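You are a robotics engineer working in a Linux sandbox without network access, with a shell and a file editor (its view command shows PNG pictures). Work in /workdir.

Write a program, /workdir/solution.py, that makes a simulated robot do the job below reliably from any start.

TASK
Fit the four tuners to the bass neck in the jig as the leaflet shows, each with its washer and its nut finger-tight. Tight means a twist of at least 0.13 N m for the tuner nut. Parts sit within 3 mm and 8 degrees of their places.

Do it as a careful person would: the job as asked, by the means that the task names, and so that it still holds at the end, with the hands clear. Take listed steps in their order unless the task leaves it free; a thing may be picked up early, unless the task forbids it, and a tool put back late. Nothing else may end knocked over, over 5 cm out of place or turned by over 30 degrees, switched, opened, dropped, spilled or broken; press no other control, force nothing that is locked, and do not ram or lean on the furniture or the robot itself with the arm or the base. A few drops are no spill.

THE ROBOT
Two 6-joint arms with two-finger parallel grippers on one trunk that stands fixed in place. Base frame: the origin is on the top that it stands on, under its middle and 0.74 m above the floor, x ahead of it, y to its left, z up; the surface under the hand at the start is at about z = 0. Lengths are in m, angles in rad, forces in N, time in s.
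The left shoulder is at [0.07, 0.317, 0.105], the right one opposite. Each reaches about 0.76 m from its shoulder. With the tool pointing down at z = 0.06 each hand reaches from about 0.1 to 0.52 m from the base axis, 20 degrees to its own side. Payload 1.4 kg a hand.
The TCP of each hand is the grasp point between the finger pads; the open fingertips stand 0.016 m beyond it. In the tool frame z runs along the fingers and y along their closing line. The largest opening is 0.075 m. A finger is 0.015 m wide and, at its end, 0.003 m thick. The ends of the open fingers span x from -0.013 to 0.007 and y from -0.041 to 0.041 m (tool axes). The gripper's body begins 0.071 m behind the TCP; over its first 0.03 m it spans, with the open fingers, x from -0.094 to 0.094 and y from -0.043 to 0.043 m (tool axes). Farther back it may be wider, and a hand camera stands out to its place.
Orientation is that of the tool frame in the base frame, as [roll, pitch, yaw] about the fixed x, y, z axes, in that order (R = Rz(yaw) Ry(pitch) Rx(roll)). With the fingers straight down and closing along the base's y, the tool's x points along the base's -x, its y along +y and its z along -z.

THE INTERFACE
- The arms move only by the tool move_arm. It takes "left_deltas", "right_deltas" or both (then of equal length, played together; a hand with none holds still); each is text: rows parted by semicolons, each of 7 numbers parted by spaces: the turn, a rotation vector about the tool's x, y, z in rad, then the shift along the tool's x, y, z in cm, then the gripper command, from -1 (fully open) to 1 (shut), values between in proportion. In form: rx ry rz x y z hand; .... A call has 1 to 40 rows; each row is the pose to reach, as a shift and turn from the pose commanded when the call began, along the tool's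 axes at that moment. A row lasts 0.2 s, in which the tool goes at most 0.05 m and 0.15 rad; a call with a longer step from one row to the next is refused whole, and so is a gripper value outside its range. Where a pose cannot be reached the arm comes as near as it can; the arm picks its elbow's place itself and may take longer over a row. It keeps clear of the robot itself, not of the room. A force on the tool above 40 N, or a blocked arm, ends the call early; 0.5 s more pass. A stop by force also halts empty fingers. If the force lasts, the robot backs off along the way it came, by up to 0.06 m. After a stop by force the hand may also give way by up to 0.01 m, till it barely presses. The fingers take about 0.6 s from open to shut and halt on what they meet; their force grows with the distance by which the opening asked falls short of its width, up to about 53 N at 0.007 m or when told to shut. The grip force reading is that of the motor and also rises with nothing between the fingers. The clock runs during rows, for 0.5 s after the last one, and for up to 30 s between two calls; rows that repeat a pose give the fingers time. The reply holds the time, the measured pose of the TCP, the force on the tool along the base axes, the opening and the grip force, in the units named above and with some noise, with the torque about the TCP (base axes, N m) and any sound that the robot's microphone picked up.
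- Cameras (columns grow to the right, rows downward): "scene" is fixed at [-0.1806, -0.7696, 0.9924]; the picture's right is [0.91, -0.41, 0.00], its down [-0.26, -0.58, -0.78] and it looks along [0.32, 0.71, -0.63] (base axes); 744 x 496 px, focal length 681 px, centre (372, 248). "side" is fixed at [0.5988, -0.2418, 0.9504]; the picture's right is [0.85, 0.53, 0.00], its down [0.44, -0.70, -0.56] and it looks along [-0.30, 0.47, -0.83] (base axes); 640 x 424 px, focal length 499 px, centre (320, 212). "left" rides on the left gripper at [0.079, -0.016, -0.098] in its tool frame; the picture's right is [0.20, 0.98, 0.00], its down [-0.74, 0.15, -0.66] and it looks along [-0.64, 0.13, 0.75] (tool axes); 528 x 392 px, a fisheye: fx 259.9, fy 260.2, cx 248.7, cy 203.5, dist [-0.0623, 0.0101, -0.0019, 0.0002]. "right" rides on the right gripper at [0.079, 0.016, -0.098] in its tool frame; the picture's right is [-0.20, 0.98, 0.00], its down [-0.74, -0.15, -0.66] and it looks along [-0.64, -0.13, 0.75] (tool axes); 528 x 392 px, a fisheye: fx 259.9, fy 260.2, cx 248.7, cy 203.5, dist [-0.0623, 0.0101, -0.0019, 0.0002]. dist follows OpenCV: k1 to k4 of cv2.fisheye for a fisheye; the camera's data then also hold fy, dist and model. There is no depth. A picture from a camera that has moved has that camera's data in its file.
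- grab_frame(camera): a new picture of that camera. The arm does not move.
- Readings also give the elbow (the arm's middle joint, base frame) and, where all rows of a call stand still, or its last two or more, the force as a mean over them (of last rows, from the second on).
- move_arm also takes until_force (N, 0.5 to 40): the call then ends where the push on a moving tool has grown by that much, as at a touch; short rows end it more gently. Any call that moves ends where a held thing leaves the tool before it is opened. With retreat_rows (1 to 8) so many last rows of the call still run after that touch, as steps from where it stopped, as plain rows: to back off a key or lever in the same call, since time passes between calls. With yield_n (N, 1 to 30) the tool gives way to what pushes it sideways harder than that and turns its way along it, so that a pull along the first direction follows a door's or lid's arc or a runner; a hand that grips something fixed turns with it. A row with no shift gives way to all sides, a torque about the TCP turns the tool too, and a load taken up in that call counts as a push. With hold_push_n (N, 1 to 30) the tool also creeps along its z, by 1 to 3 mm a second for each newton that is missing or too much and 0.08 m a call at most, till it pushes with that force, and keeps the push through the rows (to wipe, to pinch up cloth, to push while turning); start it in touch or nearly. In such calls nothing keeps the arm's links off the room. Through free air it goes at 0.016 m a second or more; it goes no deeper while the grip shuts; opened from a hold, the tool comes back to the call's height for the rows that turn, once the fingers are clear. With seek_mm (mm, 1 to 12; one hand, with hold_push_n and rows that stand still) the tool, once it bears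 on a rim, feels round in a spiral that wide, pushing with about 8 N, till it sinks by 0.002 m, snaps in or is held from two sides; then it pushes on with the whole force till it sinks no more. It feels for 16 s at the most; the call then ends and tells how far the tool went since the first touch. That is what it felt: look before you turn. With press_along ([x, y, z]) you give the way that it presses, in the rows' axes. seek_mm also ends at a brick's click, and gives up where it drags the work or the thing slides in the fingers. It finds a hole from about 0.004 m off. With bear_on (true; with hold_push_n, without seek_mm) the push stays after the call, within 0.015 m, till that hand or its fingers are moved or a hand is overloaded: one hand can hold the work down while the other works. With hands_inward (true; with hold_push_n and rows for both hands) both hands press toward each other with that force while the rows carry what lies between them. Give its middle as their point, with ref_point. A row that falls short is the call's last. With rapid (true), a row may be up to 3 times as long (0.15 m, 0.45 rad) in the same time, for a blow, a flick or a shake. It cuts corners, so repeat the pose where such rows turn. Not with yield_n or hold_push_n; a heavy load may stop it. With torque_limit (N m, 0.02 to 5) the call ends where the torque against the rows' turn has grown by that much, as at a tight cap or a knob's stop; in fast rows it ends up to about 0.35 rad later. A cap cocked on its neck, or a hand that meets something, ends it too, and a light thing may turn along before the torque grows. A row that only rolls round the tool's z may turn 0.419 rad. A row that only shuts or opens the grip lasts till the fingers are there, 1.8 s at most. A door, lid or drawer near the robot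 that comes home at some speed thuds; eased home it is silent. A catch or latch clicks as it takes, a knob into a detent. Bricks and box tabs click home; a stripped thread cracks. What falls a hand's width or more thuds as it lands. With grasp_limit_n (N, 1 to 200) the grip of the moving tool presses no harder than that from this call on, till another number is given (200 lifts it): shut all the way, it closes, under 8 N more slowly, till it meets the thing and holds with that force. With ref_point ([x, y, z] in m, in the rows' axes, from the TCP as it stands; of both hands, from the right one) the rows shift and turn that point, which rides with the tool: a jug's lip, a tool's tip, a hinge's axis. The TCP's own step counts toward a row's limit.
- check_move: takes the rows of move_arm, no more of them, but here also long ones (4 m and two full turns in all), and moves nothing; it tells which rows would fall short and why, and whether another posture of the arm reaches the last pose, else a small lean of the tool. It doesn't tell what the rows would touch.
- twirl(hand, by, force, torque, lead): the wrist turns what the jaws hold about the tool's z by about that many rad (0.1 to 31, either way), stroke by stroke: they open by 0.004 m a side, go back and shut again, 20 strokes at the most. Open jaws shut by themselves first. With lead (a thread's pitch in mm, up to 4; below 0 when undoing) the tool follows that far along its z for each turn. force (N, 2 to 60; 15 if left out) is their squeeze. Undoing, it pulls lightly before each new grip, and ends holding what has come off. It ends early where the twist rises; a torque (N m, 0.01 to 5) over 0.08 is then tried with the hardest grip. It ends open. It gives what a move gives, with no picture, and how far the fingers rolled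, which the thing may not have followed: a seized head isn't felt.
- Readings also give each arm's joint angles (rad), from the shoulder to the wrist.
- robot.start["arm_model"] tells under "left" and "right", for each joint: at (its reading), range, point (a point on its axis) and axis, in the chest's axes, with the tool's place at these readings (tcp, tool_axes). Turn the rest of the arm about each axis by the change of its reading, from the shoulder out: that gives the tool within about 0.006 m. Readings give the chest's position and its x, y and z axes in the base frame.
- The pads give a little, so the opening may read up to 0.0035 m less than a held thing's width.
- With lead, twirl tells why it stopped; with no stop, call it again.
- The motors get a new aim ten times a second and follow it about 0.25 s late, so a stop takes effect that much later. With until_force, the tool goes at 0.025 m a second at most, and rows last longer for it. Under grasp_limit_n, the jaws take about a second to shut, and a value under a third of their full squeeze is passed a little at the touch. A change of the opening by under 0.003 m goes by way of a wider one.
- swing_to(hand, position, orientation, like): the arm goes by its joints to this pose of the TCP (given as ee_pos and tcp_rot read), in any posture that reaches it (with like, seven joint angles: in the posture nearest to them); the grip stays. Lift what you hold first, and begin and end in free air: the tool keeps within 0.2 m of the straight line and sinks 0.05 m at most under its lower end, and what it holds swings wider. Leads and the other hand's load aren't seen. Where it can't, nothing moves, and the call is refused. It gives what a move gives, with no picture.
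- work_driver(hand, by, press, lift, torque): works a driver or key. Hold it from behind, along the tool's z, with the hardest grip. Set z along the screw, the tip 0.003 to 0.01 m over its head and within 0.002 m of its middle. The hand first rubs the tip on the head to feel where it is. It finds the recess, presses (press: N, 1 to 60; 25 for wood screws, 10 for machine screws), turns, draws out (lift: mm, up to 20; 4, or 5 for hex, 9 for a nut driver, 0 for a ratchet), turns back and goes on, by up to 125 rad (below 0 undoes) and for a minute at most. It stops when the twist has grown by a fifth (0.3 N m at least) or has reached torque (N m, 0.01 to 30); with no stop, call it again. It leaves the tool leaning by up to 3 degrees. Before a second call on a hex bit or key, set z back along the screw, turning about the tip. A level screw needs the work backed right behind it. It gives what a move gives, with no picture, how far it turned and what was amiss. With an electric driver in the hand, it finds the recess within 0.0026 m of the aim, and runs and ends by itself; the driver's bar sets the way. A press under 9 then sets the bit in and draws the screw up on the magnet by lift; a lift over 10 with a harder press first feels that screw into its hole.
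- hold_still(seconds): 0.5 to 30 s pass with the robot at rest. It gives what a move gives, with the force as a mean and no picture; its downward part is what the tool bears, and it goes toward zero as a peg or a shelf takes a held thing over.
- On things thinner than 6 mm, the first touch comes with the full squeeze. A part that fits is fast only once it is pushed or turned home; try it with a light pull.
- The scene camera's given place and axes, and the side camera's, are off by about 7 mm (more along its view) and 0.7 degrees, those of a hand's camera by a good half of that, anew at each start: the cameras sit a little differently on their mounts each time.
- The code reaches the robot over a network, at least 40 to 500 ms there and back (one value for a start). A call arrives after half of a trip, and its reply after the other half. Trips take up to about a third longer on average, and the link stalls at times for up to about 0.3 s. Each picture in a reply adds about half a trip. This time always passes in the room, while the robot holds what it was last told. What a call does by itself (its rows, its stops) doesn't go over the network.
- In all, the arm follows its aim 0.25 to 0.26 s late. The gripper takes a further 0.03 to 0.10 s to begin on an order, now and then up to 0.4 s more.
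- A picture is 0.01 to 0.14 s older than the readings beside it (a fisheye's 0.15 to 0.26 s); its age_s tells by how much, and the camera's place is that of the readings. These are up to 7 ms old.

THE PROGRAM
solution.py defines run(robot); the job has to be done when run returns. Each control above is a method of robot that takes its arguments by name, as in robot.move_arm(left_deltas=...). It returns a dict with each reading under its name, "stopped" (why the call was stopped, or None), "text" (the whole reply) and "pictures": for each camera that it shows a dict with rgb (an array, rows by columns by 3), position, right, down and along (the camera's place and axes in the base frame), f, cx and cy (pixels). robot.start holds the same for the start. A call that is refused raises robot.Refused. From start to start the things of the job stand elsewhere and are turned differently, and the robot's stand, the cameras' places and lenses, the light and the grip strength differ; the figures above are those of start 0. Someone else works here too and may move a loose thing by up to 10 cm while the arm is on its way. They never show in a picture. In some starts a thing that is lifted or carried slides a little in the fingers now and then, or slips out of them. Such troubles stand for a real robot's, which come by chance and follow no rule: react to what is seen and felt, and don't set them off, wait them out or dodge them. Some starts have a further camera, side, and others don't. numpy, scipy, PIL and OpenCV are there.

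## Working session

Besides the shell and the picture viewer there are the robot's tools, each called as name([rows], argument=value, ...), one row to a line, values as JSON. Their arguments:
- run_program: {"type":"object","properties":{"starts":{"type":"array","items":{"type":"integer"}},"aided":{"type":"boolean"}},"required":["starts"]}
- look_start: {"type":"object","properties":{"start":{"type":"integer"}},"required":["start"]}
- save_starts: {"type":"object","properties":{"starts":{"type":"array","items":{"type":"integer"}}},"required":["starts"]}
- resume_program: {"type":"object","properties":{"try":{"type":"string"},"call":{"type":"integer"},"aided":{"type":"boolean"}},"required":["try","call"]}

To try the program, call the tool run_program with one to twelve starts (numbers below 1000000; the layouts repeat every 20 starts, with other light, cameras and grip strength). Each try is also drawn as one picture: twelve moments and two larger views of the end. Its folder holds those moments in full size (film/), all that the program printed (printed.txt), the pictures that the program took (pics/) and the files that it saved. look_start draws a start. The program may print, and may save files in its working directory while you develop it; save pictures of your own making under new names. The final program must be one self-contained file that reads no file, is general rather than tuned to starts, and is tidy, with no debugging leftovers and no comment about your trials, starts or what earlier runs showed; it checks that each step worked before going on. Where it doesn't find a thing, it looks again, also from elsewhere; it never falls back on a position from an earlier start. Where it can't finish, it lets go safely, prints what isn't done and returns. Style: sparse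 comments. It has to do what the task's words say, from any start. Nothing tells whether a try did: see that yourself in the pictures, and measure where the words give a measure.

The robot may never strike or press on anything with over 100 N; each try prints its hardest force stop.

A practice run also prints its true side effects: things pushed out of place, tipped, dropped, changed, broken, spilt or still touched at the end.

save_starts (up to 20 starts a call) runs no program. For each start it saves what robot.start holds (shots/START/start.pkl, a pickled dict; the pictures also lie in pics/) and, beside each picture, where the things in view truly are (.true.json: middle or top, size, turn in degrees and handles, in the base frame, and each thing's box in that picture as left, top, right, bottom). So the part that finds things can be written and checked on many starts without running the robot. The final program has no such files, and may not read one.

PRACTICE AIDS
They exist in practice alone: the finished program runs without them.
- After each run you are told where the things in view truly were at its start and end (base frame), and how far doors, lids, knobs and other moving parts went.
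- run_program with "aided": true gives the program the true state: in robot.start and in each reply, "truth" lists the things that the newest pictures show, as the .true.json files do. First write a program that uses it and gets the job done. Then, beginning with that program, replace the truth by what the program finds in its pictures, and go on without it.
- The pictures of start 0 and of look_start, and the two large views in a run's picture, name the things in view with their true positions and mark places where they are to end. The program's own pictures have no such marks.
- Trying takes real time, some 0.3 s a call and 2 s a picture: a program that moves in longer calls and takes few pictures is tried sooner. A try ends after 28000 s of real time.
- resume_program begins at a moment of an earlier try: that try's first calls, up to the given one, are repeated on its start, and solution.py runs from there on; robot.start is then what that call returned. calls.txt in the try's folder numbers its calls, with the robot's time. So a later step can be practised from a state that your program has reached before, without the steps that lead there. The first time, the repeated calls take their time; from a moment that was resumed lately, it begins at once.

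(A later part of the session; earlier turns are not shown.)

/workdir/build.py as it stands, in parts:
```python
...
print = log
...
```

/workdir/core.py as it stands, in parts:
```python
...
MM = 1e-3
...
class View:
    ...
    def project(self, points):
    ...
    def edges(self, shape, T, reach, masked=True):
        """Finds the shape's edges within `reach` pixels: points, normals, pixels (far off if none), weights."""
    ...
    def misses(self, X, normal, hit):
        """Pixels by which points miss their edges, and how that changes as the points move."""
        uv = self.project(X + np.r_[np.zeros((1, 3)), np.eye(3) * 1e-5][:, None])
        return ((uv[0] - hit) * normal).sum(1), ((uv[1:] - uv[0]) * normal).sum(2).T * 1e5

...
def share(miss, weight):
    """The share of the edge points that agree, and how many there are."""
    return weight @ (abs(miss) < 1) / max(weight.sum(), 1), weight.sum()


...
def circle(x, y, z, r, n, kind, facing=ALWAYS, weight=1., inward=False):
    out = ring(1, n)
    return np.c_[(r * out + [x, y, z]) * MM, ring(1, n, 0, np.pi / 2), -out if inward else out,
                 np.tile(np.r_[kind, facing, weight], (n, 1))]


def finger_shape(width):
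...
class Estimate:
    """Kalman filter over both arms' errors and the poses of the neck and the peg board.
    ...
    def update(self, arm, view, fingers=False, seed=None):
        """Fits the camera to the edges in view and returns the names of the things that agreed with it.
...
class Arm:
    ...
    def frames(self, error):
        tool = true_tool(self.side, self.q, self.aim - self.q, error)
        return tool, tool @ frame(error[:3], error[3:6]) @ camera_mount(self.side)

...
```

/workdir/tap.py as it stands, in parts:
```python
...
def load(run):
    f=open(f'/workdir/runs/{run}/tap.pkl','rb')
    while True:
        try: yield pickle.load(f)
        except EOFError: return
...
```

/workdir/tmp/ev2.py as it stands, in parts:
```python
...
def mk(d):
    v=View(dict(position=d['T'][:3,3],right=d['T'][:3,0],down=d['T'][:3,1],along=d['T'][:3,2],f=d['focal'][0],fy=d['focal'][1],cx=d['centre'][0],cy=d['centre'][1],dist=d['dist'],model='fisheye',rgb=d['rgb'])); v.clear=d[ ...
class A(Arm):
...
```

```bash
cd /workdir; cat src/g_job.py
```

```text
# ---------------------------------------------------------------- the job

NECK_SEAT, OVER_POSTS, BALANCE = .024, .088, .198
TURN = 2 * np.pi
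NUT_TURNS, NUT_TWIST = 6, .22  # from the top of the thread to the washer; N m beyond the wrist's friction


class Neck:
    name, width, weight, solids = 'neck', .049, 2.8, SOLIDS['neck']
    stuck = False


class Job(Hands):
    def __init__(self, robot):
        super().__init__(robot)
        self.checked, self.leeway, self.tight = False, .002, set()

    @property
    def jig(self):
        return self.estimate.pose('jig')

    def fitted(self, kind):
        return [part for part in self.parts if part.kind is kind and part.post is not None]

    def open_posts(self, kind):
        return sorted({0, 1, 2, 3} - {part.post for part in self.fitted(kind)})

    def missing(self):
        return [kind for kind in (Tuner, Washer, Nut) if len(self.loose(kind)) < len(self.open_posts(kind))]

    def peer(self, arm, u, v, z):
        """Looks at the jig's head from above."""
        self.park(self.other(arm))
        arm.opening = .004
        self.rise(arm, at(self.jig, (u, v, z)), yaw_of(self.jig))
        return self.look(arm)

    # ------------------------------------------------------------ finding and tidying

    def inspect(self, spots):
        """Looks closely at spots for a washer or nut that is missing."""
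        for spot in spots:
            if {Washer, Nut} & set(self.missing()):
                log('inspect', spot / MM)
                self.admit(self.look_round(spot, .05), spot, [Washer, Nut, LeaningNut, UprightNut])

    def inspect_posts(self):
        """Finds a washer or nut that has come to sit on a post by itself."""
        kind = Washer if self.open_posts(Washer) else Nut
        views = self.look_round(self.jig[:3, 3], .11) if self.neck_on and kind in self.missing() else []
        for post in self.open_posts(kind) if views else ():
            seen = [self.round_post(view, post) for view in views]
            if kind is Washer:
                part = Part(Washer, self.on_post(post, 0)) if self.has_washer(seen, post) else None
            else:
                part = recognise(seen, self.on_post(post, 0)[:3, 3], Nut, self.on_post(post, .007)[2, 3])
            if part and apart(part.T, self.on_post(post, 0)) < .003:
                part.post, part.arm, part.turned = post, self.fitter, 0
                part.heading = yaw_of(inv(self.on_post(post, 0)) @ part.T)
                self.parts.append(part)

    def seek(self):
        """Looks for missing parts: where they were lost, on the posts, at odd glints, and then everywhere."""
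        while self.hints and self.missing():
            hint = self.hints.pop()
            log('seek', hint / MM)
            self.discover(self.look_round(hint, .12))
            self.glints.sort(key=lambda p: norm(p - hint))
        self.inspect_posts()
        self.inspect(self.glints[:4])
        if self.missing():
            self.survey()
            self.inspect(self.glints[:6])
        self.searched = self.undone()

    def awkward(self):
        """The nuts and washers that cannot be picked up, or lie where a tuner or the neck is to go."""
        room, margin = (self.reserved()[2:], .014) if self.open_posts(Tuner) else (self.reserved(), .034)
        return [part for part in self.loose(Nut) + self.loose(Washer)
                if part.stuck or (not self.neck_on and abs(part.T[2, 3] - WASHER_SEAT) > .0005 and part.doubts < 2
                                  and any(inside(solid, part.middle, margin) for solid in room))]

    def tidy(self):
        part = self.awkward()[0]
        if part.stuck or not self.shift(part):
            self.rake(part)
        part.doubts += 1

    # ------------------------------------------------------------ tuners

    def tipped(self, post, side, tip, short, z):
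        """A tuner with one inner corner of its housing tipped down, `short` of that corner of its pocket."""
        corner = np.array([-12.2, 12.5 if side > 0 else -16.8, 0]) * MM
        turn = np.array([-6 * side, -7, 0]) * DEG * tip
        return self.pocket(post) @ frame(corner + [short, -side * short, z], turn) @ frame(-corner)

    def seat_tuner(self):
        """Tips one corner into the pocket, slides it home and lowers the rest."""
        posts, self.checked = self.open_posts(Tuner), False
        arm = self.fetch(Tuner, [self.pocket(post) for post in posts], 10, .03)
        part = arm.part
        efforts = {(post, side): sum(self.stance(arm, part, arm.hold, [T], .03)[0] for T in (
            self.pocket(post), self.tipped(post, side, 1, .0025, .002))) for post in posts for side in (-1, 1)}
        post, side = min(efforts, key=efforts.get)
        for _ in range(3):
            self.travel(arm, self.tipped(post, side, 1, .0025, .025) @ inv(arm.hold))
            if not self.check_hold(arm) and not self.fickle:
                raise Trouble('a tuner sits oddly in the fingers')
            inward, grasp = self.pocket(post)[:3, :3] @ (-1, side, 0), inv(arm.hold)
            arm.settle(self.tipped(post, side, 1, .0025, .007) @ grasp, .0012, arm.hold[:3, 3])
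            for tip, short, z, sideways, downward in ((1, .0025, .001, 0, 1.5), (1, -.0007, .001, 2.5, 2),
                                                      (0, -.0007, 0, 2.5, 3)):
                arm.line(self.tipped(post, side, tip, short, z) @ grasp, .2, sideways * inward - downward * UP)
            arm.shake(arm.aim_for(arm.joints(self.pocket(post) @ grasp), -2 * UP), .6, 8)
            log(' home', post, side, mm(gap(inv(self.pocket(post)) @ part.T, np.eye(4))), arm.force)
            if part.T[2, 3] < POCKET_FLOOR + .0014:
                break
            arm.line(raised(arm.tool, .015), .3)
            side = -side if efforts[post, -side] < np.inf else side
        else:
            raise Trouble('a tuner does not sink into its pocket')
        self.let_go(arm)
        part.T, part.post = self.pocket(post), post
        self.withdraw(arm, .082)

    def check_tuners(self):
        views = [self.peer(self.right, .005, v, .13) for v in (-.06, .05)]
        for part in self.fitted(Tuner):
            seen = [view.without(self.solids(part)) for view in views]
            T, agreement = best(agrees(seen, Part(Tuner, nudged(part.T, np.r_[shift, 0, 0, 0])), Tuner.spread,
                                       (5, 4, 3, 2, 2, 2), False) for shift in np.r_[ring(0, 1), ring(.003, 6)])
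            log(' tuner', part.post, round(agreement, 2), mm(gap(inv(part.T) @ T, np.eye(4))))
            if part.doubts < 2 and (agreement < .25 or apart(T, part.T) > self.leeway):
                part.T, part.post, part.doubts = T, None, part.doubts + 1
        self.checked = not self.open_posts(Tuner)

    # ------------------------------------------------------------ the neck

    def neck_grasp(self, arm):
        """The tool pose on the neck's shaft with which the whole way is easiest."""
        start, goal = self.estimate.pose('neck'), raised(self.jig, NECK_SEAT)
        way = start, raised(start, .055), raised(self.jig, OVER_POSTS), goal
        obstacles, points = Obstacles(self.fixtures(['jig', 'board']) + self.solids()), hand_points(Neck.width + SPARE)
        found = []
        for shift in (0, -.01, .01, -.02, .02):
            for pitch in np.arange(0, 46, 5) * DEG:
                grasp = flat(0, BALANCE + shift, .004) @ fingertips(-np.pi / 2, pitch)
                slack = min(room(arm.joints(T @ grasp)) for T in way)
                if slack > .05 and min(obstacles.clearance(at(T @ grasp, points)) for T in (start, goal)) > .002:
                    found.append((grasp, -2 * pitch - 40 * abs(shift) - 6 * max(.2 - slack, 0) - self.whim()))
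        if not found:
            raise Trouble('there is no way to take hold of the neck')
        log('neck grasp', best(found)[1], best(found)[0][:3, 3] / MM, tilt_of(best(found)[0]) / DEG)
        return best(found)[0]

    def confirm_neck(self, arm):
        view = self.look(arm)
        view = view if 'neck' in view.agreed else self.look(arm)
        shaft = at(self.estimate.pose('neck'), [(u, v, .028) for u in (-.012, .012) for v in np.arange(.12, .24, .005)])
        there = (sample(view.table, view.project(shaft)) * view.sees(shaft)).mean() < .2
        if 'neck' not in view.agreed and (view.agreed or not there):
            self.estimate.marks['neck'].shape = None
            raise Trouble('the neck is no longer where it was')

    def sight_neck(self, eye):
        """Measures how the neck lies in the left hand. Returns how far it has slid."""
        arm, view = self.left, self.picture(eye).without(eye.solids())
        guess, fits = arm.tool @ arm.hold, []
        for slide in (0, .007, .014, .021, -.007):
            fits.append(fit([view], neck_shape(True), raised(guess, -slide), (.005, .005, .01, .05, .03, .03),
                            (10, 8, 6, 4, 3, 2, 2)))
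            if fits[-1][1] > .7:
                break
        T, agreement = best(fits)
        log(' neck', eye.name, round(agreement, 2), mm(gap(T @ flat(0, BALANCE), guess @ flat(0, BALANCE))),
            'on jig', mm(gap(inv(self.jig) @ T, np.eye(4))), arm.force)
        if agreement < .4 or not arm.holds:
            raise Trouble('the neck is not seen in the hand')
        arm.part.T, arm.hold = T, inv(arm.tool) @ T
        return norm(at(T, (0, BALANCE, 0)) - at(guess, (0, BALANCE, 0)))

    def lift_neck(self):
        """Takes the neck at its balance, and again if it slides."""
        arm = self.left
        grasp = self.neck_grasp(arm)
        arm.opening = Neck.width + SPARE
        self.travel(arm, raised(self.estimate.pose('neck') @ grasp, .055))
        self.look(arm)
        arm.line(raised(self.estimate.pose('neck') @ grasp, .04))
        for _ in range(4):
            self.confirm_neck(arm)
            T = self.estimate.pose('neck') @ grasp
            arm.line(raised(T, .008))
            arm.settle(T, .002)
            self.look(arm)
            neck = Part(Neck, self.estimate.pose('neck'))
            hold = inv(arm.tool) @ neck.T
            arm.grip(0)
            log(' grip', arm.width / MM, arm.miss(T) / MM, arm.force)
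            arm.carry(neck, hold)
            arm.line(raised(T, .025), .3)
            if self.sight_neck(arm) < .005:
                return
            arm.line(self.estimate.pose('neck') @ inv(arm.hold), .3)
            self.let_go(arm)
            self.estimate.place('neck', self.estimate.pose('neck'), neck_shape(True), (.003, .003, 1e-5, 1e-5, 1e-5, .02))
            self.withdraw(arm, .045)
        raise Trouble('the neck keeps sliding in the fingers')

    def return_neck(self):
        arm, home = self.left, self.estimate.pose('neck')
        if apart(arm.part.T, home) > .02:
            arm.line(raised(arm.tool, OVER_POSTS - arm.part.T[2, 3]), .25)
            arm.line(self.jig @ flat(.11, 0, OVER_POSTS) @ inv(arm.hold))
            arm.line(raised(home, .055) @ inv(arm.hold))
        arm.line(home @ inv(arm.hold), .3)
        self.let_go(arm)

    def lower_neck(self, level, within, tries):
        """Steers the headstock to a level on the posts, under the eye of the right hand."""
        arm, goal = self.left, raised(self.jig, level)
        log('level', level)
        for _ in range(tries):
            arm.settle(goal @ inv(arm.hold), within, arm.hold[:3, 3], 2)
            self.sight_neck(self.right)
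            if norm(gap(arm.part.T, goal)[:3] * [1, 1, .4]) < within:
                break
        if arm.part.T[2, 3] > level + .006:
            self.leeway *= .7
            for part in self.fitted(Tuner):
                part.doubts = 1
            raise Trouble('the headstock has caught on a tuner')

    def fit_neck(self):
        arm, jig = self.left, self.jig
        self.peer(self.right, .035, -.01, .15)
        self.lift_neck()
        for places in ((raised(arm.part.T, .03), jig @ flat(.11, 0, .055)),
                       (jig @ flat(.11, 0, OVER_POSTS), raised(jig, OVER_POSTS))):
            up, over = (T @ inv(arm.hold) for T in places)
            arm.follow(arm.straight(up), arm.straight(over, up), pace=.4)
            self.sight_neck(arm)
        self.sight_neck(self.right)
        for stage in ((.072, .001, 4), (.06, .002, 1), (.051, .001, 2), (.042, .002, 2), (.032, .002, 2), (.022, .002, 2)):
            self.lower_neck(*stage)
        self.let_go(arm)
        self.estimate.place('neck', raised(jig, NECK_SEAT), neck_shape(False), (.001, .001, .001, .01, .01, .005))
        self.estimate.marks['jig'].shape, self.neck_on = None, True
        self.withdraw(arm, .075)
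        views = [self.peer(self.right, .01, v, .13) for v in (.06, -.05)]
        miss = gap(self.estimate.pose('neck'), raised(jig, NECK_SEAT))
        log(' neck at', mm(miss))
        if not any('neck' in view.agreed for view in views) or norm(miss[:3]) > .0045:
            self.estimate.marks['jig'].shape, self.estimate.marks['neck'].shape = jig_shape(), None
            self.neck_on = self.checked = False
            raise Trouble('the neck does not lie in the jig')

    # ------------------------------------------------------------ washers and nuts

    def on_post(self, post, z, yaw=0.):
        """The pose on a post at a height over the headstock."""
        return self.estimate.pose('neck') @ flat(*np.array(HOLES[post]) * MM, HEAD_TOP + z, yaw)

    def round_post(self, view, post):
        return view.without([at(self.on_post(post, 0), prism(polygon(5.5, 8), 0, 28) * MM)])

    def has_washer(self, views, post):
        face = at(self.on_post(post, 0), ring(.0102, 24, .002))
        bare = np.concatenate([sample(view.wood, view.project(face))[view.sees(face)] for view in views])
        log(' washer', post, len(bare), round(float(bare.mean()), 2) if len(bare) else None)
        return len(bare) > 4 and bare.mean() < .5

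    def thread_on(self, kind, steepest, z, push):
        """Brings a washer or a nut down a free post to a height."""
        post = self.open_posts(kind)[0]
        places = [self.on_post(post, .005, yaw) for yaw in np.arange(0, 360, 15) * DEG]
        arm = self.fetch(kind, places, steepest, .045)
        part = arm.part
        yaw = yaw_of(inv(self.on_post(post, 0)) @ self.stance(arm, part, arm.hold, places, .045)[1])
        self.travel(arm, self.on_post(post, .04, yaw) @ inv(arm.hold))
        self.check_hold(arm)
        grasp, point = inv(arm.hold), arm.hold[:3, 3]
        arm.settle(self.on_post(post, .034, yaw) @ grasp, .0012, point)
        arm.line(self.on_post(post, .016, yaw) @ grasp, .25)
        log(' post', post, mm(gap(part.T, self.on_post(post, .016, yaw))), arm.force)
        arm.settle(self.on_post(post, .013, yaw) @ grasp, .0007, point)
        for harder in (0, 1.5, 3):
            arm.shake(arm.aim_for(arm.joints(self.on_post(post, z, yaw) @ grasp), -(push + harder) * UP))
            log(' down', mm(gap(part.T, self.on_post(post, 0, yaw))), arm.force)
            if arm.holds and part.T[2, 3] < self.on_post(post, z + .003)[2, 3]:
                return arm, part, post
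        raise Trouble(f'a {kind.name} has not gone down its post')

    def fit_washer(self):
        arm, washer, post = self.thread_on(Washer, 10, .005, 0)
        self.let_go(arm)
        self.withdraw(arm, .082)
        washer.T, washer.post = self.on_post(post, 0), post
        if not self.has_washer([self.round_post(self.look(arm), post)], post):
            self.lose(washer)
            raise Trouble('a washer is not seen on its post')

    def start_nut(self):
        arm, nut, post = self.thread_on(Nut, 0, .008, 3)
        arm.carry(None)
        nut.post, nut.arm, nut.turned, nut.heading = post, arm, 0, yaw_of(self.tips(arm, post))

    def tips(self, arm, post):
        """Where the fingertips stand and head, seen from the foot of a post."""
        return inv(self.on_post(post, 0)) @ arm.tool @ frame(TIP) @ FLIP

    def astride(self, post, z, *headings):
        """Upright tool poses round a post, from one heading to another."""
        count = int(np.ptp(headings) / .15) + 1
        return [self.on_post(post, z) @ fingertips(h, 0) for h in np.linspace(headings[-1], headings[0], count, False)][::-1]

    def wrist_span(self, arm, post):
        """The headings between which the hand can turn round a post."""
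        ends = [wrap(arm.outward(self.on_post(post, 0)[:3, 3]) - yaw_of(self.on_post(post, 0)))] * 2
        for i, step in enumerate((-DEG, DEG)):
            while room(arm.joints(self.astride(post, .005, ends[i] + step)[0])) > .07:
                ends[i] += step
        return ends

    def tighten_nut(self):
        """Runs a nut down its thread in long strokes, then creeps on until it resists enough."""
        nut = next(nut for nut in self.fitted(Nut) if nut.post not in self.tight)
        arm, post, sixth, low = nut.arm, nut.post, TURN / 6, .0045
        (last, first), drags, creep = self.wrist_span(arm, post), [.05], 0
        heading = last + (nut.heading - last + 1) % TURN - 1
        if arm.opening > 0:
            self.park(self.other(arm))
            arm.opening, heading = Nut.width + .014, first - (first - heading) % sixth
            self.travel(arm, self.astride(post, .04, heading)[0])
            self.look(arm)
            arm.line(self.astride(post, low, heading)[0])
        while nut.turned < (NUT_TURNS + 4) * TURN:
            if heading < last + 5 * DEG or arm.opening > 0:
                arm.grip(Nut.width + .014)
                start, heading = heading, heading + (first - heading) // sixth * sixth
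                arm.follow(self.astride(post, low, start, heading))
                arm.grip(0)
                if arm.width < Nut.width - .004:
                    self.lose(nut)
                    raise Trouble('a nut is not on its post')
            goal, limit = (heading - 4 * DEG, {}) if creep else (last, {'torque_limit': .15})
            try:
                arm.follow(self.astride(post, max(self.tips(arm, post)[2, 3], low - .001), heading, goal), push=-2 * UP, **limit)
                drags += [] if creep else [arm.twist]
            except Stopped as stop:
                if 'torque' not in str(stop):
                    raise
                goal, creep = last + (yaw_of(self.tips(arm, post)) - last + 1) % TURN - 1, 6
            nut.turned += heading - goal
            heading = nut.heading = goal
            twist = arm.twist - np.median(drags)
            log(' turn', round(nut.turned / TURN, 2), self.tips(arm, post)[:3, 3] / MM, arm.force, arm.twist, round(arm.width / MM, 1))
            if twist > NUT_TWIST and creep:
                break
            creep = 5 if twist > .08 else max(creep - 1, 0)
        arm.grip(Nut.width + .014)
        self.withdraw(arm, .082)
        nut.T = self.on_post(post, Washer.height)
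        if not (NUT_TURNS - 1.5) * TURN < nut.turned < (NUT_TURNS + 4) * TURN:
            raise Trouble('a nut does not run down its thread')
        self.tight.add(post)

    # ------------------------------------------------------------ one step after another

    def undone(self):
        counts = {'tuners to seat': len(self.open_posts(Tuner)), 'neck to fit': int(not self.neck_on),
                  'washers to put on': len(self.open_posts(Washer)), 'nuts to tighten': 4 - len(self.tight)}
        return ', '.join(f'{count} {what}' for what, count in counts.items() if count)

    def next_step(self):
        if self.ground is False or self.estimate.marks['neck'].shape is None:
            return self.survey
        if len(self.fitted(Nut)) > len(self.tight):
            return self.tighten_nut
        if self.missing() and self.searched != self.undone():
            return self.seek
        if self.awkward():
            return self.tidy
        if self.neck_on:
            return self.fit_washer if self.open_posts(Washer) else self.start_nut
        if self.open_posts(Tuner):
            return self.seat_tuner
        return self.fit_neck if self.checked else self.check_tuners

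    def recover(self):
        """Lays down what the hands hold and draws them back."""
        self.searched = None
        for arm in self.arms:
            part = arm.part
            if part and part.kind is Neck:
                self.estimate.marks['neck'].shape, self.checked = None, False
            if arm.holds:
                self.return_neck() if part.kind is Neck else self.put_aside(arm)
            elif part:
                arm.carry(None)
                if part.kind is not Neck:
                    self.lose(part)
            if arm.opening == 0:
                arm.grip(min(arm.width + SPARE, OPEN))
            self.withdraw(arm, .09)

    def work(self):
        steps, troubles, troubled = Counter(), Counter(), False
        while (troubled or self.undone()) and steps[self.undone()] < 40 + 3 * troubled:
            stage = self.undone()
            steps[stage], self.fickle = steps[stage] + 1, min(.4 * troubles[stage], 1.2)
            try:
                step = self.recover if troubled else self.next_step()
                step()
                troubled = False
                mark(self, step.__name__)
                log('parts', *(f'{p.kind.__name__[0]}{(p.middle / MM).round().astype(int)}' for p in self.parts if p.post is None)) if step.__name__ in ('survey', 'seek') else 0  # log
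            except Trouble as trouble:
                print(f'Trouble: {trouble}.')
                troubles[stage], troubled = troubles[stage] + 1, True
        for arm in self.arms:
            try:
                if arm.opening == 0:
                    arm.grip(OPEN)
                self.park(arm)
            except Trouble as trouble:
                print(f'Trouble: {trouble}.')
        print(f'Not done: {self.undone()}.' if self.undone() else 'All four tuners are fitted.')


def run(robot):
    job = Job(robot)
    job.wake()
    job.work()
```

```bash
cd /workdir; echo ------; cat tmp/ck5.py; echo ------; cat tmp/ev2.py; echo -----; cat tmp/o.txt; cat /tmp/bash_jobs.1000/a805097db00e/stdout | tail -20; cat tmp/ed.py; cat build.py
```

```text
------
import sys; sys.path.insert(0,'/workdir'); sys.path.insert(0,'/workdir/tmp')
from ck3 import *
np.set_printoptions(precision=1,suppress=True,linewidth=190)
def inset(shape,d):
    s=shape.copy(); m=s[:,2]<.02; s[m,:3]-=s[m,6:9]*d*MM; s[m,2]+=.3*d*MM; return s
for i,(run,n,V,P,jig) in enumerate(D):
    V=[mk(d) for d in V]; line=f'{i:2} {run[-2:]} {n}'
    for post,T0 in sorted(P,key=lambda p:p[0]):
        seen=[v.without([s for q,T in P if q!=post for s in Part(Tuner,T).solids()]+[at(T0, prism(polygon(6, 8), 11, 46) * MM)]) for v in V]
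        F=[fit(seen,inset(Tuner.shape,d),nudged(T0,np.r_[sh,0,0,0]),Tuner.spread,(5,4,3,2,2,2))+(d,) for d in (0,.7,1.4) for sh in np.r_[ring(0,1),ring(.003,6)]]
        T,ag,d=best(F); g=mm(gap(inv(T0)@T,np.eye(4))); line+=f' | {ag:.2f} d{d} {g[0]:4.1f} {g[1]:4.1f} {g[5]:4.1f}'+('*' if norm(g[:2])>1.6 or ag<.5 else ' ')
    print(line)
------
import sys,time,os; sys.path.insert(0,'/workdir')
from viz import *
import core
np.set_printoptions(precision=1,suppress=True,linewidth=190)
def mk(d):
    v=View(dict(position=d['T'][:3,3],right=d['T'][:3,0],down=d['T'][:3,1],along=d['T'][:3,2],f=d['focal'][0],fy=d['focal'][1],cx=d['centre'][0],cy=d['centre'][1],dist=d['dist'],model='fisheye',rgb=d['rgb'])); v.clear=d['clear']; return v
class A(Arm):
    def __init__(s,side): s.side=side; s.slots=slice(0,30) if side>0 else slice(30,60)
def go(s,verbose=False):
    est=Estimate(); arms={1:A(1),-1:A(-1)}; R=[]; t=time.time(); shapes={}
    for e in pickle.load(open(f'/workdir/tmp/ev_{s}.pkl','rb')):
        if e[0]=='moved': est.moved(arms[e[1]],e[2])
        elif e[0]=='place': est.place(e[1],e[2],e[3],*e[4]); shapes[e[1]]=e[3]
        else:
            _,n,side,q,aim,w,on,d,k=e; arm=arms[side]; arm.q,arm.aim,arm.width=q,aim,w; v=mk(d)
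            for name,m in est.marks.items(): m.shape=shapes.get(name) if on[name] else None
            if k.get('fingers') and os.environ.get('NOF'): continue
            T0=arm.frames(est.x[arm.slots])[0]; ag=est.update(arm,v,**k); T1=arm.frames(est.x[arm.slots])[0]
            if k.get('fingers'): continue
            good=seen=0; per={}
            for name,m in est.marks.items():
                if m.shape is not None:
                    X,nn,hit,w=v.edges(m.shape,est.pose(name),2.5)
                    if len(X): sh=share(v.misses(X,nn,hit)[0],w); good+=sh[0]*sh[1]; seen+=sh[1]; per[name]=round(float(sh[0]),2)
            if seen>8: R.append((side,good/seen,norm(gap(T1,T0)[:3])/MM,len(v.missed)))
            if verbose: print(n,side,per,v.missed or '',mm(gap(T1,T0)),round(q[5]/DEG))
    R=np.array(R); o=f'{s} {time.time()-t:.0f}s'
    for side in (1,-1): r=R[R[:,0]==side][3:]; o+=f' | {side}: n{len(r)} share {r[:,1].mean():.3f} <.7:{(r[:,1]<.7).sum()} jump {np.median(r[:,2]):.2f}/{np.percentile(r[:,2],90):.2f} missed {r[:,3].sum():.0f}'
    if os.environ.get('X'):
        for sl in (slice(0,30),slice(30,60)): o+=f'\n   x {est.x[sl][:24]/MM}\n   s {np.sqrt(np.diag(est.cov))[sl][:24]/MM}'
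    print(o,flush=True)
if __name__=='__main__':
    for s in sys.argv[1:]:
        if s!='v': go(s,'v' in sys.argv)
-----
33 22s | 1: n75 share 0.939 <.7:2 jump 0.33/0.82 missed 3 | -1: n70 share 0.903 <.7:3 jump 0.30/1.15 missed 3
   x [ -4.5   1.5  -0.5  -0.2   2.6  -0.9  15.9  -3.1  -6.9   3.3 -18.4  -7.8  -2.4   3.7  -2.6  36.  -46.9 -19.9   1.5  -1.    5.   -0.2  -0.2   0.5]
   s [ 0.1  0.2  0.9  0.7  0.6  4.9  0.2  0.2  1.   1.   1.1  4.7  4.6  2.6  2.9  1.8  0.8  5.   4.3 10.3  9.9  0.2  0.2  0.3]
   x [ -1.9   6.6  11.7  -4.1  -2.    0.2   7.5  -4.9  -1.2   0.2 -28.4  -3.2   1.3  11.8  -2.3   5.7  28.2 -70.6   2.2   0.9  -4.    0.2   0.1   1. ]
   s [ 0.2  0.2  0.7  0.5  0.5  4.9  0.2  0.2  0.8  0.7  0.8  4.7  4.6  2.   2.7  1.4  0.7  4.9  3.4 10.1  8.5  0.2  0.2  0.2]
33 28s | 1: n75 share 0.940 <.7:1 jump 0.35/0.68 missed 3 | -1: n70 share 0.781 <.7:19 jump 0.40/1.40 missed 27
   x [ -4.2   1.4   4.2  -0.5   2.4  -4.5  15.8  -3.1  -2.7   3.3 -17.4  -7.7  -2.4   3.1  -5.3  39.1 -46.4 -16.3   1.5  -1.2  25.3  -0.1  -0.2   0.8]
   s [ 0.1  0.1  0.2  0.7  0.6  2.   0.2  0.2  0.5  1.   1.1  4.7  4.6  2.6  2.8  1.5  0.8  2.1  4.3 10.3  9.1  0.2  0.2  0.3]
   x [ -0.    4.7  10.   -4.6  -2.6 -15.3   8.   -4.7  -2.    1.5 -25.9  -1.2   0.8  14.1  -3.3   5.7  27.9 -88.4  -6.9  -2.9   0.   -0.7   0.3   1.6]
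   s [ 0.1  0.2  0.3  0.6  0.6  3.9  0.2  0.2  0.5  0.7  0.8  4.7  4.6  2.1  2.7  1.4  0.7  3.9  3.7 10.2  8.4  0.2  0.2  0.3]
35 1398s | 1: n41 share 0.918 <.7:1 jump 0.36/0.74 missed 1 | -1: n34 share 0.861 <.7:4 jump 0.34/1.14 missed 6
   x [  0.    5.2   0.    1.8 -13.4  -1.7  -9.8 -24.6   1.8   3.5 -15.1  29.3   2.2   4.1  -5.7 -34.8 -16.7  -3.7  -4.9  -3.7   9.5  -0.3  -0.8   1.7]
   s [ 0.1  0.1  0.2  0.9  0.7  2.5  0.4  0.2  0.6  1.3  1.5  4.7  4.6  3.4  2.8  1.7  1.   2.6  5.3 10.6 10.   0.2  0.3  0.4]
   x [ -3.4   3.6   3.1   4.8  -3.4  -0.5 -13.2 -24.2  -2.4   0.2 -21.9  25.8  -1.    4.7  -3.6  34.5  24.4 -25.4  -1.1  -0.4   3.7  -0.   -0.7   0.5]
   s [ 0.1  0.1  0.2  0.9  0.8  2.   0.3  0.3  0.7  1.   1.1  4.7  4.6  2.8  2.9  1.9  1.   2.2  4.9 10.5  9.3  0.3  0.4  0.3]
33 22s | 1: n75 share 0.939 <.7:2 jump 0.33/0.82 missed 3 | -1: n70 share 0.903 <.7:3 jump 0.30/1.15 missed 3
   x [ -4.5   1.5  -0.5  -0.2   2.6  -0.9  15.9  -3.1  -6.9   3.3 -18.4  -7.8  -2.4   3.7  -2.6  36.  -46.9 -19.9   1.5  -1.    5.   -0.2  -0.2   0.5]
   s [ 0.1  0.2  0.9  0.7  0.6  4.9  0.2  0.2  1.   1.   1.1  4.7  4.6  2.6  2.9  1.8  0.8  5.   4.3 10.3  9.9  0.2  0.2  0.3]
   x [ -1.9   6.6  11.7  -4.1  -2.    0.2   7.5  -4.9  -1.2   0.2 -28.4  -3.2   1.3  11.8  -2.3   5.7  28.2 -70.6   2.2   0.9  -4.    0.2   0.1   1. ]
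   s [ 0.2  0.2  0.7  0.5  0.5  4.9  0.2  0.2  0.8  0.7  0.8  4.7  4.6  2.   2.7  1.4  0.7  4.9  3.4 10.1  8.5  0.2  0.2  0.2]
def sub(f,*pairs):
    f='/workdir/src/'+f; s=open(f).read()
    for a,b in pairs:
        assert s.count(a)==1,(f,a,s.count(a))
        s=s.replace(a,b)
    open(f,'w').write(s)
def between(f,a,b,new):
    f='/workdir/src/'+f; s=open(f).read(); i=s.index(a); j=s.index(b,i) if b else len(s)
    open(f,'w').write(s[:i]+new+s[j:])
import glob,sys
def source(): return '\n\n'.join(open(f).read().rstrip('\n')+'\n' for f in sorted(glob.glob('/workdir/src/*.py')))
DEV='''

import sys, traceback
sys.path.insert(0, '/workdir')
import tap
_run, _log, _say = run, None, print
np.set_printoptions(precision=1, suppress=True, linewidth=170, legacy='1.25')
def log(*a, **k):
    _say(f'[{_tap.n} {_tap.t:.0f}]', *a, file=_log, flush=True)
print = log
def mark(job, what):
    job.call('hold_still', seconds=.5)
    tap.dump(job, globals(), f'ck_{_tap.t:.1f}.pkl')
    log('MARK', what)
def run(robot):
    global _tap, _log
    import os
    _tap, _log = tap.Tap(robot), open('log.txt', 'w')
    try:
        if _tap.t > 1:
            name = tap.checkpoint_for(_tap.t, os.getcwd().split('start')[-1])
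            open('from.txt', 'w').write(name)
            tap.undump(name, globals(), _tap).work()
        else:
            _run(_tap)
        log('END')
    except Exception:
        log(traceback.format_exc())
'''
def final():
    import ast,re
    text=source(); lines=text.split('\n'); drop=set()
    for node in ast.walk(ast.parse(text)):
        if isinstance(node,ast.Expr) and isinstance(node.value,ast.Call) and getattr(node.value.func,'id','') in ('log','mark'):
            drop|=set(range(node.lineno-1,node.end_lineno))
    text='\n'.join(l for i,l in enumerate(lines) if i not in drop and not l.endswith('# log'))
    text=re.sub(r'\n{4,}','\n\n\n',text); ast.parse(text)
    assert not re.search(r'(?<![\w.])(log|mark|mm)\(',text)
    return text
if __name__=='__main__':
    open('/workdir/core.py','w').write(source())
    if 'dev' in sys.argv: open('/workdir/solution.py','w').write(source()+DEV)
    if 'final' in sys.argv: open('/workdir/solution.py','w').write(final())
```

```bash
cd /workdir; cat tmp/map.py; cat rp.py; cat tap.py; ls runs; df -h /workdir | tail -1; free -m
```

```text
"""plan view of a job's beliefs"""
import sys; sys.path.insert(0,'/workdir')
from rp import *
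def plan(b,extra=()):
    S=1000; W,H=1200,700
    def px(p): p=np.atleast_2d(p); return np.c_[(.74-p[:,1])*S,(.66-p[:,0])*S].round().astype(np.int32)
    a=np.zeros((H,W,3),'u1'); y,x=np.meshgrid(.74-np.arange(W)/S,.66-np.arange(H)/S)
    st=b.strangeness(np.dstack([x,y,0*x])).reshape(H,W); a[:]=(90,140,90); a[st>-.045]=(70,110,70); a[st>0]=(60,60,60)
    for s in b.reserved(): cv2.polylines(a,[cv2.convexHull(px(s))],True,(200,200,0),1)
    for s in b.fixtures(): cv2.fillConvexPoly(a,cv2.convexHull(px(s)),(40,80,140)); cv2.polylines(a,[cv2.convexHull(px(s))],True,(0,0,0),1)
    for s in b.solids(): cv2.fillConvexPoly(a,cv2.convexHull(px(s)),(230,230,230))
    for arm in b.arms:
        for r in (.06,.2,.41): cv2.circle(a,tuple(px(arm.foot)[0].tolist()),int(r*S),(0,200,255) if arm is b.fitter else (200,100,100),1)
    for p in extra: cv2.circle(a,tuple(px(p)[0].tolist()),2,(0,0,255),-1)
    return a
if __name__=='__main__':
    b=at_mark(sys.argv[1],int(sys.argv[2])); t=b.loose(Tuner)
    for p in t:
        print(p.T[:3,3]/MM,[(arm.name,[round(e,2) for e,T in b.grasps(arm,p,40)[:3]]) for arm in b.arms])
    sp=b.free_spots(t[0]); print(len(sp))
    cv2.imwrite('v/a.png',plan(b,sp))
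"""dev only: replay a run offline with the current code; keeps every look"""
import core,tap,sys,os
from viz import *
np.set_printoptions(precision=1,suppress=True,linewidth=170,legacy='1.25')
def replay(run,fn=None,quiet=True):
    R=tap.Replay(run); src=f'/workdir/runs/{run}/from.txt'; b=tap.undump(open(src).read(),vars(core),R) if os.path.exists(src) else core.Job(R); core.mark=lambda j,w:j.call('hold_still',seconds=.5); b.looks=[]; look=b.look
    core.print=core.log=(lambda *a,**k:None) if quiet else (lambda *a,**k:print(f'[{R.n}]',*a))
    def keep(arm,*a,**k):
        T0=arm.tool; v=look(arm,*a,**k); v.arm=arm; v.tool=arm.tool; v.jump=gap(arm.tool,T0)*np.repeat([1000,57.3],3); v.n=R.n; v.x=b.estimate.x.copy(); v.rgb=np.clip(v.layers[0][...,:3],0,255).astype('u1')
        v.items=[(m.shape,b.estimate.pose(n)) for n,m in b.estimate.marks.items() if m.shape is not None]; v.parts=[copy.copy(p) for p in b.parts]; b.looks.append(v); return v
    b.look=keep
    try: (fn or (lambda b:b.work()))(b)
    except tap.End as e: print('end of log',e)
    return b

import re
def own(run):
    exec(open(f'/workdir/runs/{run}/solution.py').read().split('\nimport sys, traceback')[0],vars(core))
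def at_mark(run,n):
    """the job at the last MARK at or before call n, with a replay robot standing there"""
    marks=[(int(a),int(t)) for a,t in re.findall(r'^\[(\d+) (\d+)\] MARK',open(f'/workdir/runs/{run}/log.txt').read(),re.M) if int(a)<=n]
    R=tap.Replay(run)
    while R.n<marks[-1][0]:
        e=next(R._g)
        if not isinstance(e[2],str): R.n+=1; R.t=e[2].get('time_s',R.t)
    return tap.undump(f'/workdir/runs/{run}/ck_{R.t:.1f}.pkl',vars(core),R)
def upto(run,a,n,quiet=True):
    """replay from the mark before call a up to call n; returns the job with .looks"""
    try: b=at_mark(run,a); fn=b.work
    except IndexError: b=core.Job(tap.Replay(run)); fn=lambda:(b.wake(),b.work())
    R=b.robot; b.looks=[]; look=b.look; core.mark=lambda j,w:j.call('hold_still',seconds=.5)
    core.print=core.log=(lambda *a,**k:None) if quiet else (lambda *a,**k:print(f'[{R.n}]',*a))
    def keep(arm,*a,**k):
        v=look(arm,*a,**k); v.arm=arm; v.tool=arm.tool; v.n=R.n; v.rgb=np.clip(v.layers[0][...,:3],0,255).astype('u1')
        v.items=[(m.shape,b.estimate.pose(n)) for n,m in b.estimate.marks.items() if m.shape is not None]; v.parts=[copy.copy(p) for p in b.parts]; b.looks.append(v)
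        if R.n>=n: raise tap.End('done')
        return v
    b.look=keep
    try: fn()
    except tap.End as e: pass
    return b
"""dev only: records every robot call; replays them offline"""
import pickle,os,sys,time,traceback
class Tap:
    def __init__(s,robot):
        s._r=robot; s.start=robot.start; s.Refused=robot.Refused; s._f=open('tap.pkl','wb'); s.n=0; s.t=robot.start.get('time_s'); s._put('start',{},robot.start)
    def _put(s,name,kw,r): pickle.dump((name,kw,r),s._f); s._f.flush()
    def __getattr__(s,name):
        def f(**kw):
            try: r=getattr(s._r,name)(**kw)
            except s.Refused as e: s._put(name,kw,str(e)); raise
            s.n+=1; s.t=r.get('time_s',s.t); s._put(name,kw,r); return r
        return f
def load(run):
    f=open(f'/workdir/runs/{run}/tap.pkl','rb')
    while True:
        try: yield pickle.load(f)
        except EOFError: return
class End(BaseException): pass
class Replay:
    class Refused(Exception): pass
    def __init__(s,run): s._g=load(run); s.start=next(s._g)[2]; s.n=0; s.t=s.start.get('time_s')
    def __getattr__(s,name):
        def f(**kw):
            e=next(s._g,None)
            if e is None or e[0]!=name: raise End(f'{s.n} {name} {e and e[0]}')
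            if isinstance(e[2],str): raise s.Refused(e[2])
            s.n+=1; s.t=e[2].get('time_s',s.t); return e[2]
        return f
import glob,io
def dump(job,G,name):
    class P(pickle.Pickler):
        def persistent_id(s,o):
            if o is job.robot: return '@robot'
            if isinstance(o,type) and G.get(o.__name__) is o and o.__module__==G['__name__']: return o.__name__
    with open(name,'wb') as f: P(f,4).dump(job)
def undump(name,G,robot):
    class U(pickle.Unpickler):
        def persistent_load(s,k): return robot if k=='@robot' else G[k]
    return U(open(name,'rb')).load()
def checkpoint_for(t,st):
    c=sorted(glob.glob(f'/workdir/runs/*_start{st}/ck_{t:.1f}.pkl')); return c[-1]
002_start16
003_start16
004_start13
004_start16
004_start7
005_start15
005_start16
005_start17
005_start6
005_start7
006_start7
007_start16
007_start7
008_start0
008_start1
008_start10
008_start14
008_start19
008_start2
008_start3
008_start4
008_start5
008_start6
008_start8
008_start9
009_start0
009_start15
009_start7
010_start15
010_start16
010_start7
011_start16
012_start16
013_start15
013_start16
013_start2
014_start16
015_start16
016_start16
017_start20
017_start21
017_start22
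017_start23
017_start24
017_start25
017_start26
017_start27
018_start5
019_start28
019_start29
019_start30
019_start31
019_start32
019_start33
019_start34
019_start35
019_start36
019_start37
019_start38
019_start39
/dev/vda        252G   12G   70G  15% /
               total        used        free      shared  buff/cache   available
Mem:            3984         370        2851          13         990        3614
Swap:              0           0           0
```

```bash
cd /workdir; export OMP_NUM_THREADS=1 OPENBLAS_NUM_THREADS=1; python build.py; cat viz.py | head -40; cat > tmp/fg.py <<'E'
import sys,os; sys.path.insert(0,'/workdir'); sys.path.insert(0,'/workdir/tmp')
from ev2 import *
s=sys.argv[1]; side0=int(sys.argv[2])
est=Estimate(); arms={1:A(1),-1:A(-1)}; ims=[]
for e in pickle.load(open(f'/workdir/tmp/ev_{s}.pkl','rb')):
    if e[0]=='update' or len(e)==9:
        _,n,side,q,aim,w,on,d,k=e
        if not k.get('fingers') or side!=side0: continue
        arm=arms[side]; arm.q,arm.aim,arm.width=q,aim,w; v=mk(d)
        ag=est.update(arm,v,**k); tool,v.T=arm.frames(est.x[arm.slots])
        X,nn,hit,wt=v.edges(finger_shape(w),tool,2.5,False); m=v.misses(X,nn,hit)[0]
        print(n,ag,round(w/MM,1),est.x[arm.slots][:6]/MM,np.sqrt(np.diag(est.cov))[arm.slots][:6]/MM,share(m,wt)); print(m)
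        a=cv2.resize(d['rgb'].astype('u1')[...,::-1],None,fx=3,fy=3,interpolation=cv2.INTER_CUBIC)
        for p in v.project(X): cv2.circle(a,tuple((p*3+1).round().astype(int).tolist()),1,(0,0,255),-1)
        ims.append(a[450:1000,100:1500])
cv2.imwrite('v/a.png',np.vstack(ims[:2]))
E
python tmp/fg.py 33 -1
```

```text
from core import *
from sheet import sheet
def draw(v,items,scale=2,rgb=None):
    rgb=v.layers[0][...,:3] if rgb is None else rgb
    a=cv2.resize(np.clip(rgb,0,255).astype('uint8')[...,::-1],None,fx=scale,fy=scale,interpolation=cv2.INTER_CUBIC)
    m=cv2.resize(v.clear,None,fx=scale,fy=scale,interpolation=cv2.INTER_NEAREST); a[cv2.morphologyEx(m,cv2.MORPH_GRADIENT,np.ones((2,2)))>0]=(255,80,0)
    for sh,T in items:
        X,n,hit,w=v.edges(sh,T,2.5); u=v.project(X)
        for p,h,ww in zip(u,hit,w): cv2.circle(a,tuple(np.round(scale*(p+.5)-.5).astype(int)),1 if scale<4 else 2,(0,255,255) if np.linalg.norm(p-h)<.9 else (0,0,255),-1)
    return a
def crop(a,v,p,scale,r):
    u=(scale*v.project(np.array(p,float))).astype(int); R=r*scale; b=cv2.copyMakeBorder(a,R,R,R,R,0); u=np.clip(u,0,np.array(a.shape[1::-1])-1); return b[u[1]:u[1]+2*R,u[0]:u[0]+2*R]
import pickle,json,glob
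def views(st):
    L,P=pickle.load(open('/workdir/views.pkl','rb'))[st]; V=[]
    for d in L:
        v=View(d['pic']); v.T=d['T']; v.tool=d['tool']; v.hand=d['hand']; v.rgb=d['pic']['rgb']
        for s in hand_solids(d['w']): v.hide(at(v.tool,s))
        V.append(v)
    return V,P
def truth(st,name):
    T={}
    for f in glob.glob(f'/workdir/shots/{st%20}/pics/*.true.json'):
        for t in json.load(open(f))['things']:
            if t['name']==name: T[tuple(t['centre'])]=t
    return list(T.values())
def top(v,T,z,x0,x1,y0,y1,res=.125,grid=5):
    x,y=np.meshgrid(np.arange(x0,x1,res),np.arange(y1,y0,-res)); uv=v.project(at(T,np.dstack([x,y,x*0+z])*MM)).astype('f4')
    a=cv2.remap(v.rgb,uv[...,0],uv[...,1],cv2.INTER_CUBIC)[...,::-1].copy()
    if grid:
        for gx in range(-500,500,grid):
            for gy in range(-500,500,grid):
                if x0<=gx<x1 and y0<gy<=y1: cv2.circle(a,(int((gx-x0)/res),int((y1-gy)/res)),2 if gx==0 or gy==0 else 1,(0,255,255) if gx%10==0 and gy%10==0 else (255,0,0),-1)
    return a
def toworld(st,P):
    nk=truth(st,'bass neck')[0]
    return P['neck']@inv(flat(*nk['centre'][:2],0,(nk['yaw']+90)*DEG)@flat(0,-.194))
1 {'fingers'} 75.1 [ 5.4  1.6  2.2  1.8 -1.  -3.6] [0.4 0.6 0.7 4.5 4.3 4.6] (np.float64(0.6789712471607785), np.float64(63.47404658794403))
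[-99.    0.5  -0.7 -99.  -99.  -99.  -99.  -99.  -99.  -99.  -99.  -99.  -99.  -99.  -99.  -99.  -99.  -99.  -99.  -99.  -99.  -99.  -99.    1.7  -0.2  -1.8 -99.  -99.   -1.  -99.  -99.
 -99.  -99.  -99.  -99.  -99.  -99.   -0.4  -0.4  -0.4  -0.3  -0.4  -0.6  -0.5  -0.5  -0.5  -0.6  -0.7  -0.3   0.1   0.4   0.2  -0.    0.1   0.    0.1   0.    0.3  -0.3  -0.   -0.6  -0.6
  -0.7  -0.8  -0.4  -0.5  -0.8  -0.4   0.   -0.7  -0.2   0.4   0.2   0.2]
22 {'fingers'} 75.1 [ 5.3  1.8  2.3  1.9 -0.8 -5. ] [0.4 0.3 0.6 4.2 4.  4.1] (np.float64(0.6201961969780981), np.float64(59.16511356830597))
[-99.  -99.  -99.  -99.  -99.  -99.  -99.  -99.  -99.  -99.  -99.  -99.  -99.  -99.  -99.  -99.  -99.  -99.  -99.  -99.  -99.  -99.  -99.  -99.  -99.  -99.  -99.  -99.  -99.  -99.  -99.
 -99.  -99.  -99.  -99.  -99.  -99.   -0.3  -0.3  -0.  -99.   -0.3  -0.7  -0.3 -99.    0.1  -0.2  -0.7  -0.2   0.1   0.1   0.2  -0.    0.1  -0.    0.1  -0.5 -99.   -0.1   0.1  -0.3  -0.2
  -0.2  -0.5  -0.1  -0.   -0.3  -0.1   0.1  -0.    0.    0.2   0.3   0.2]
```

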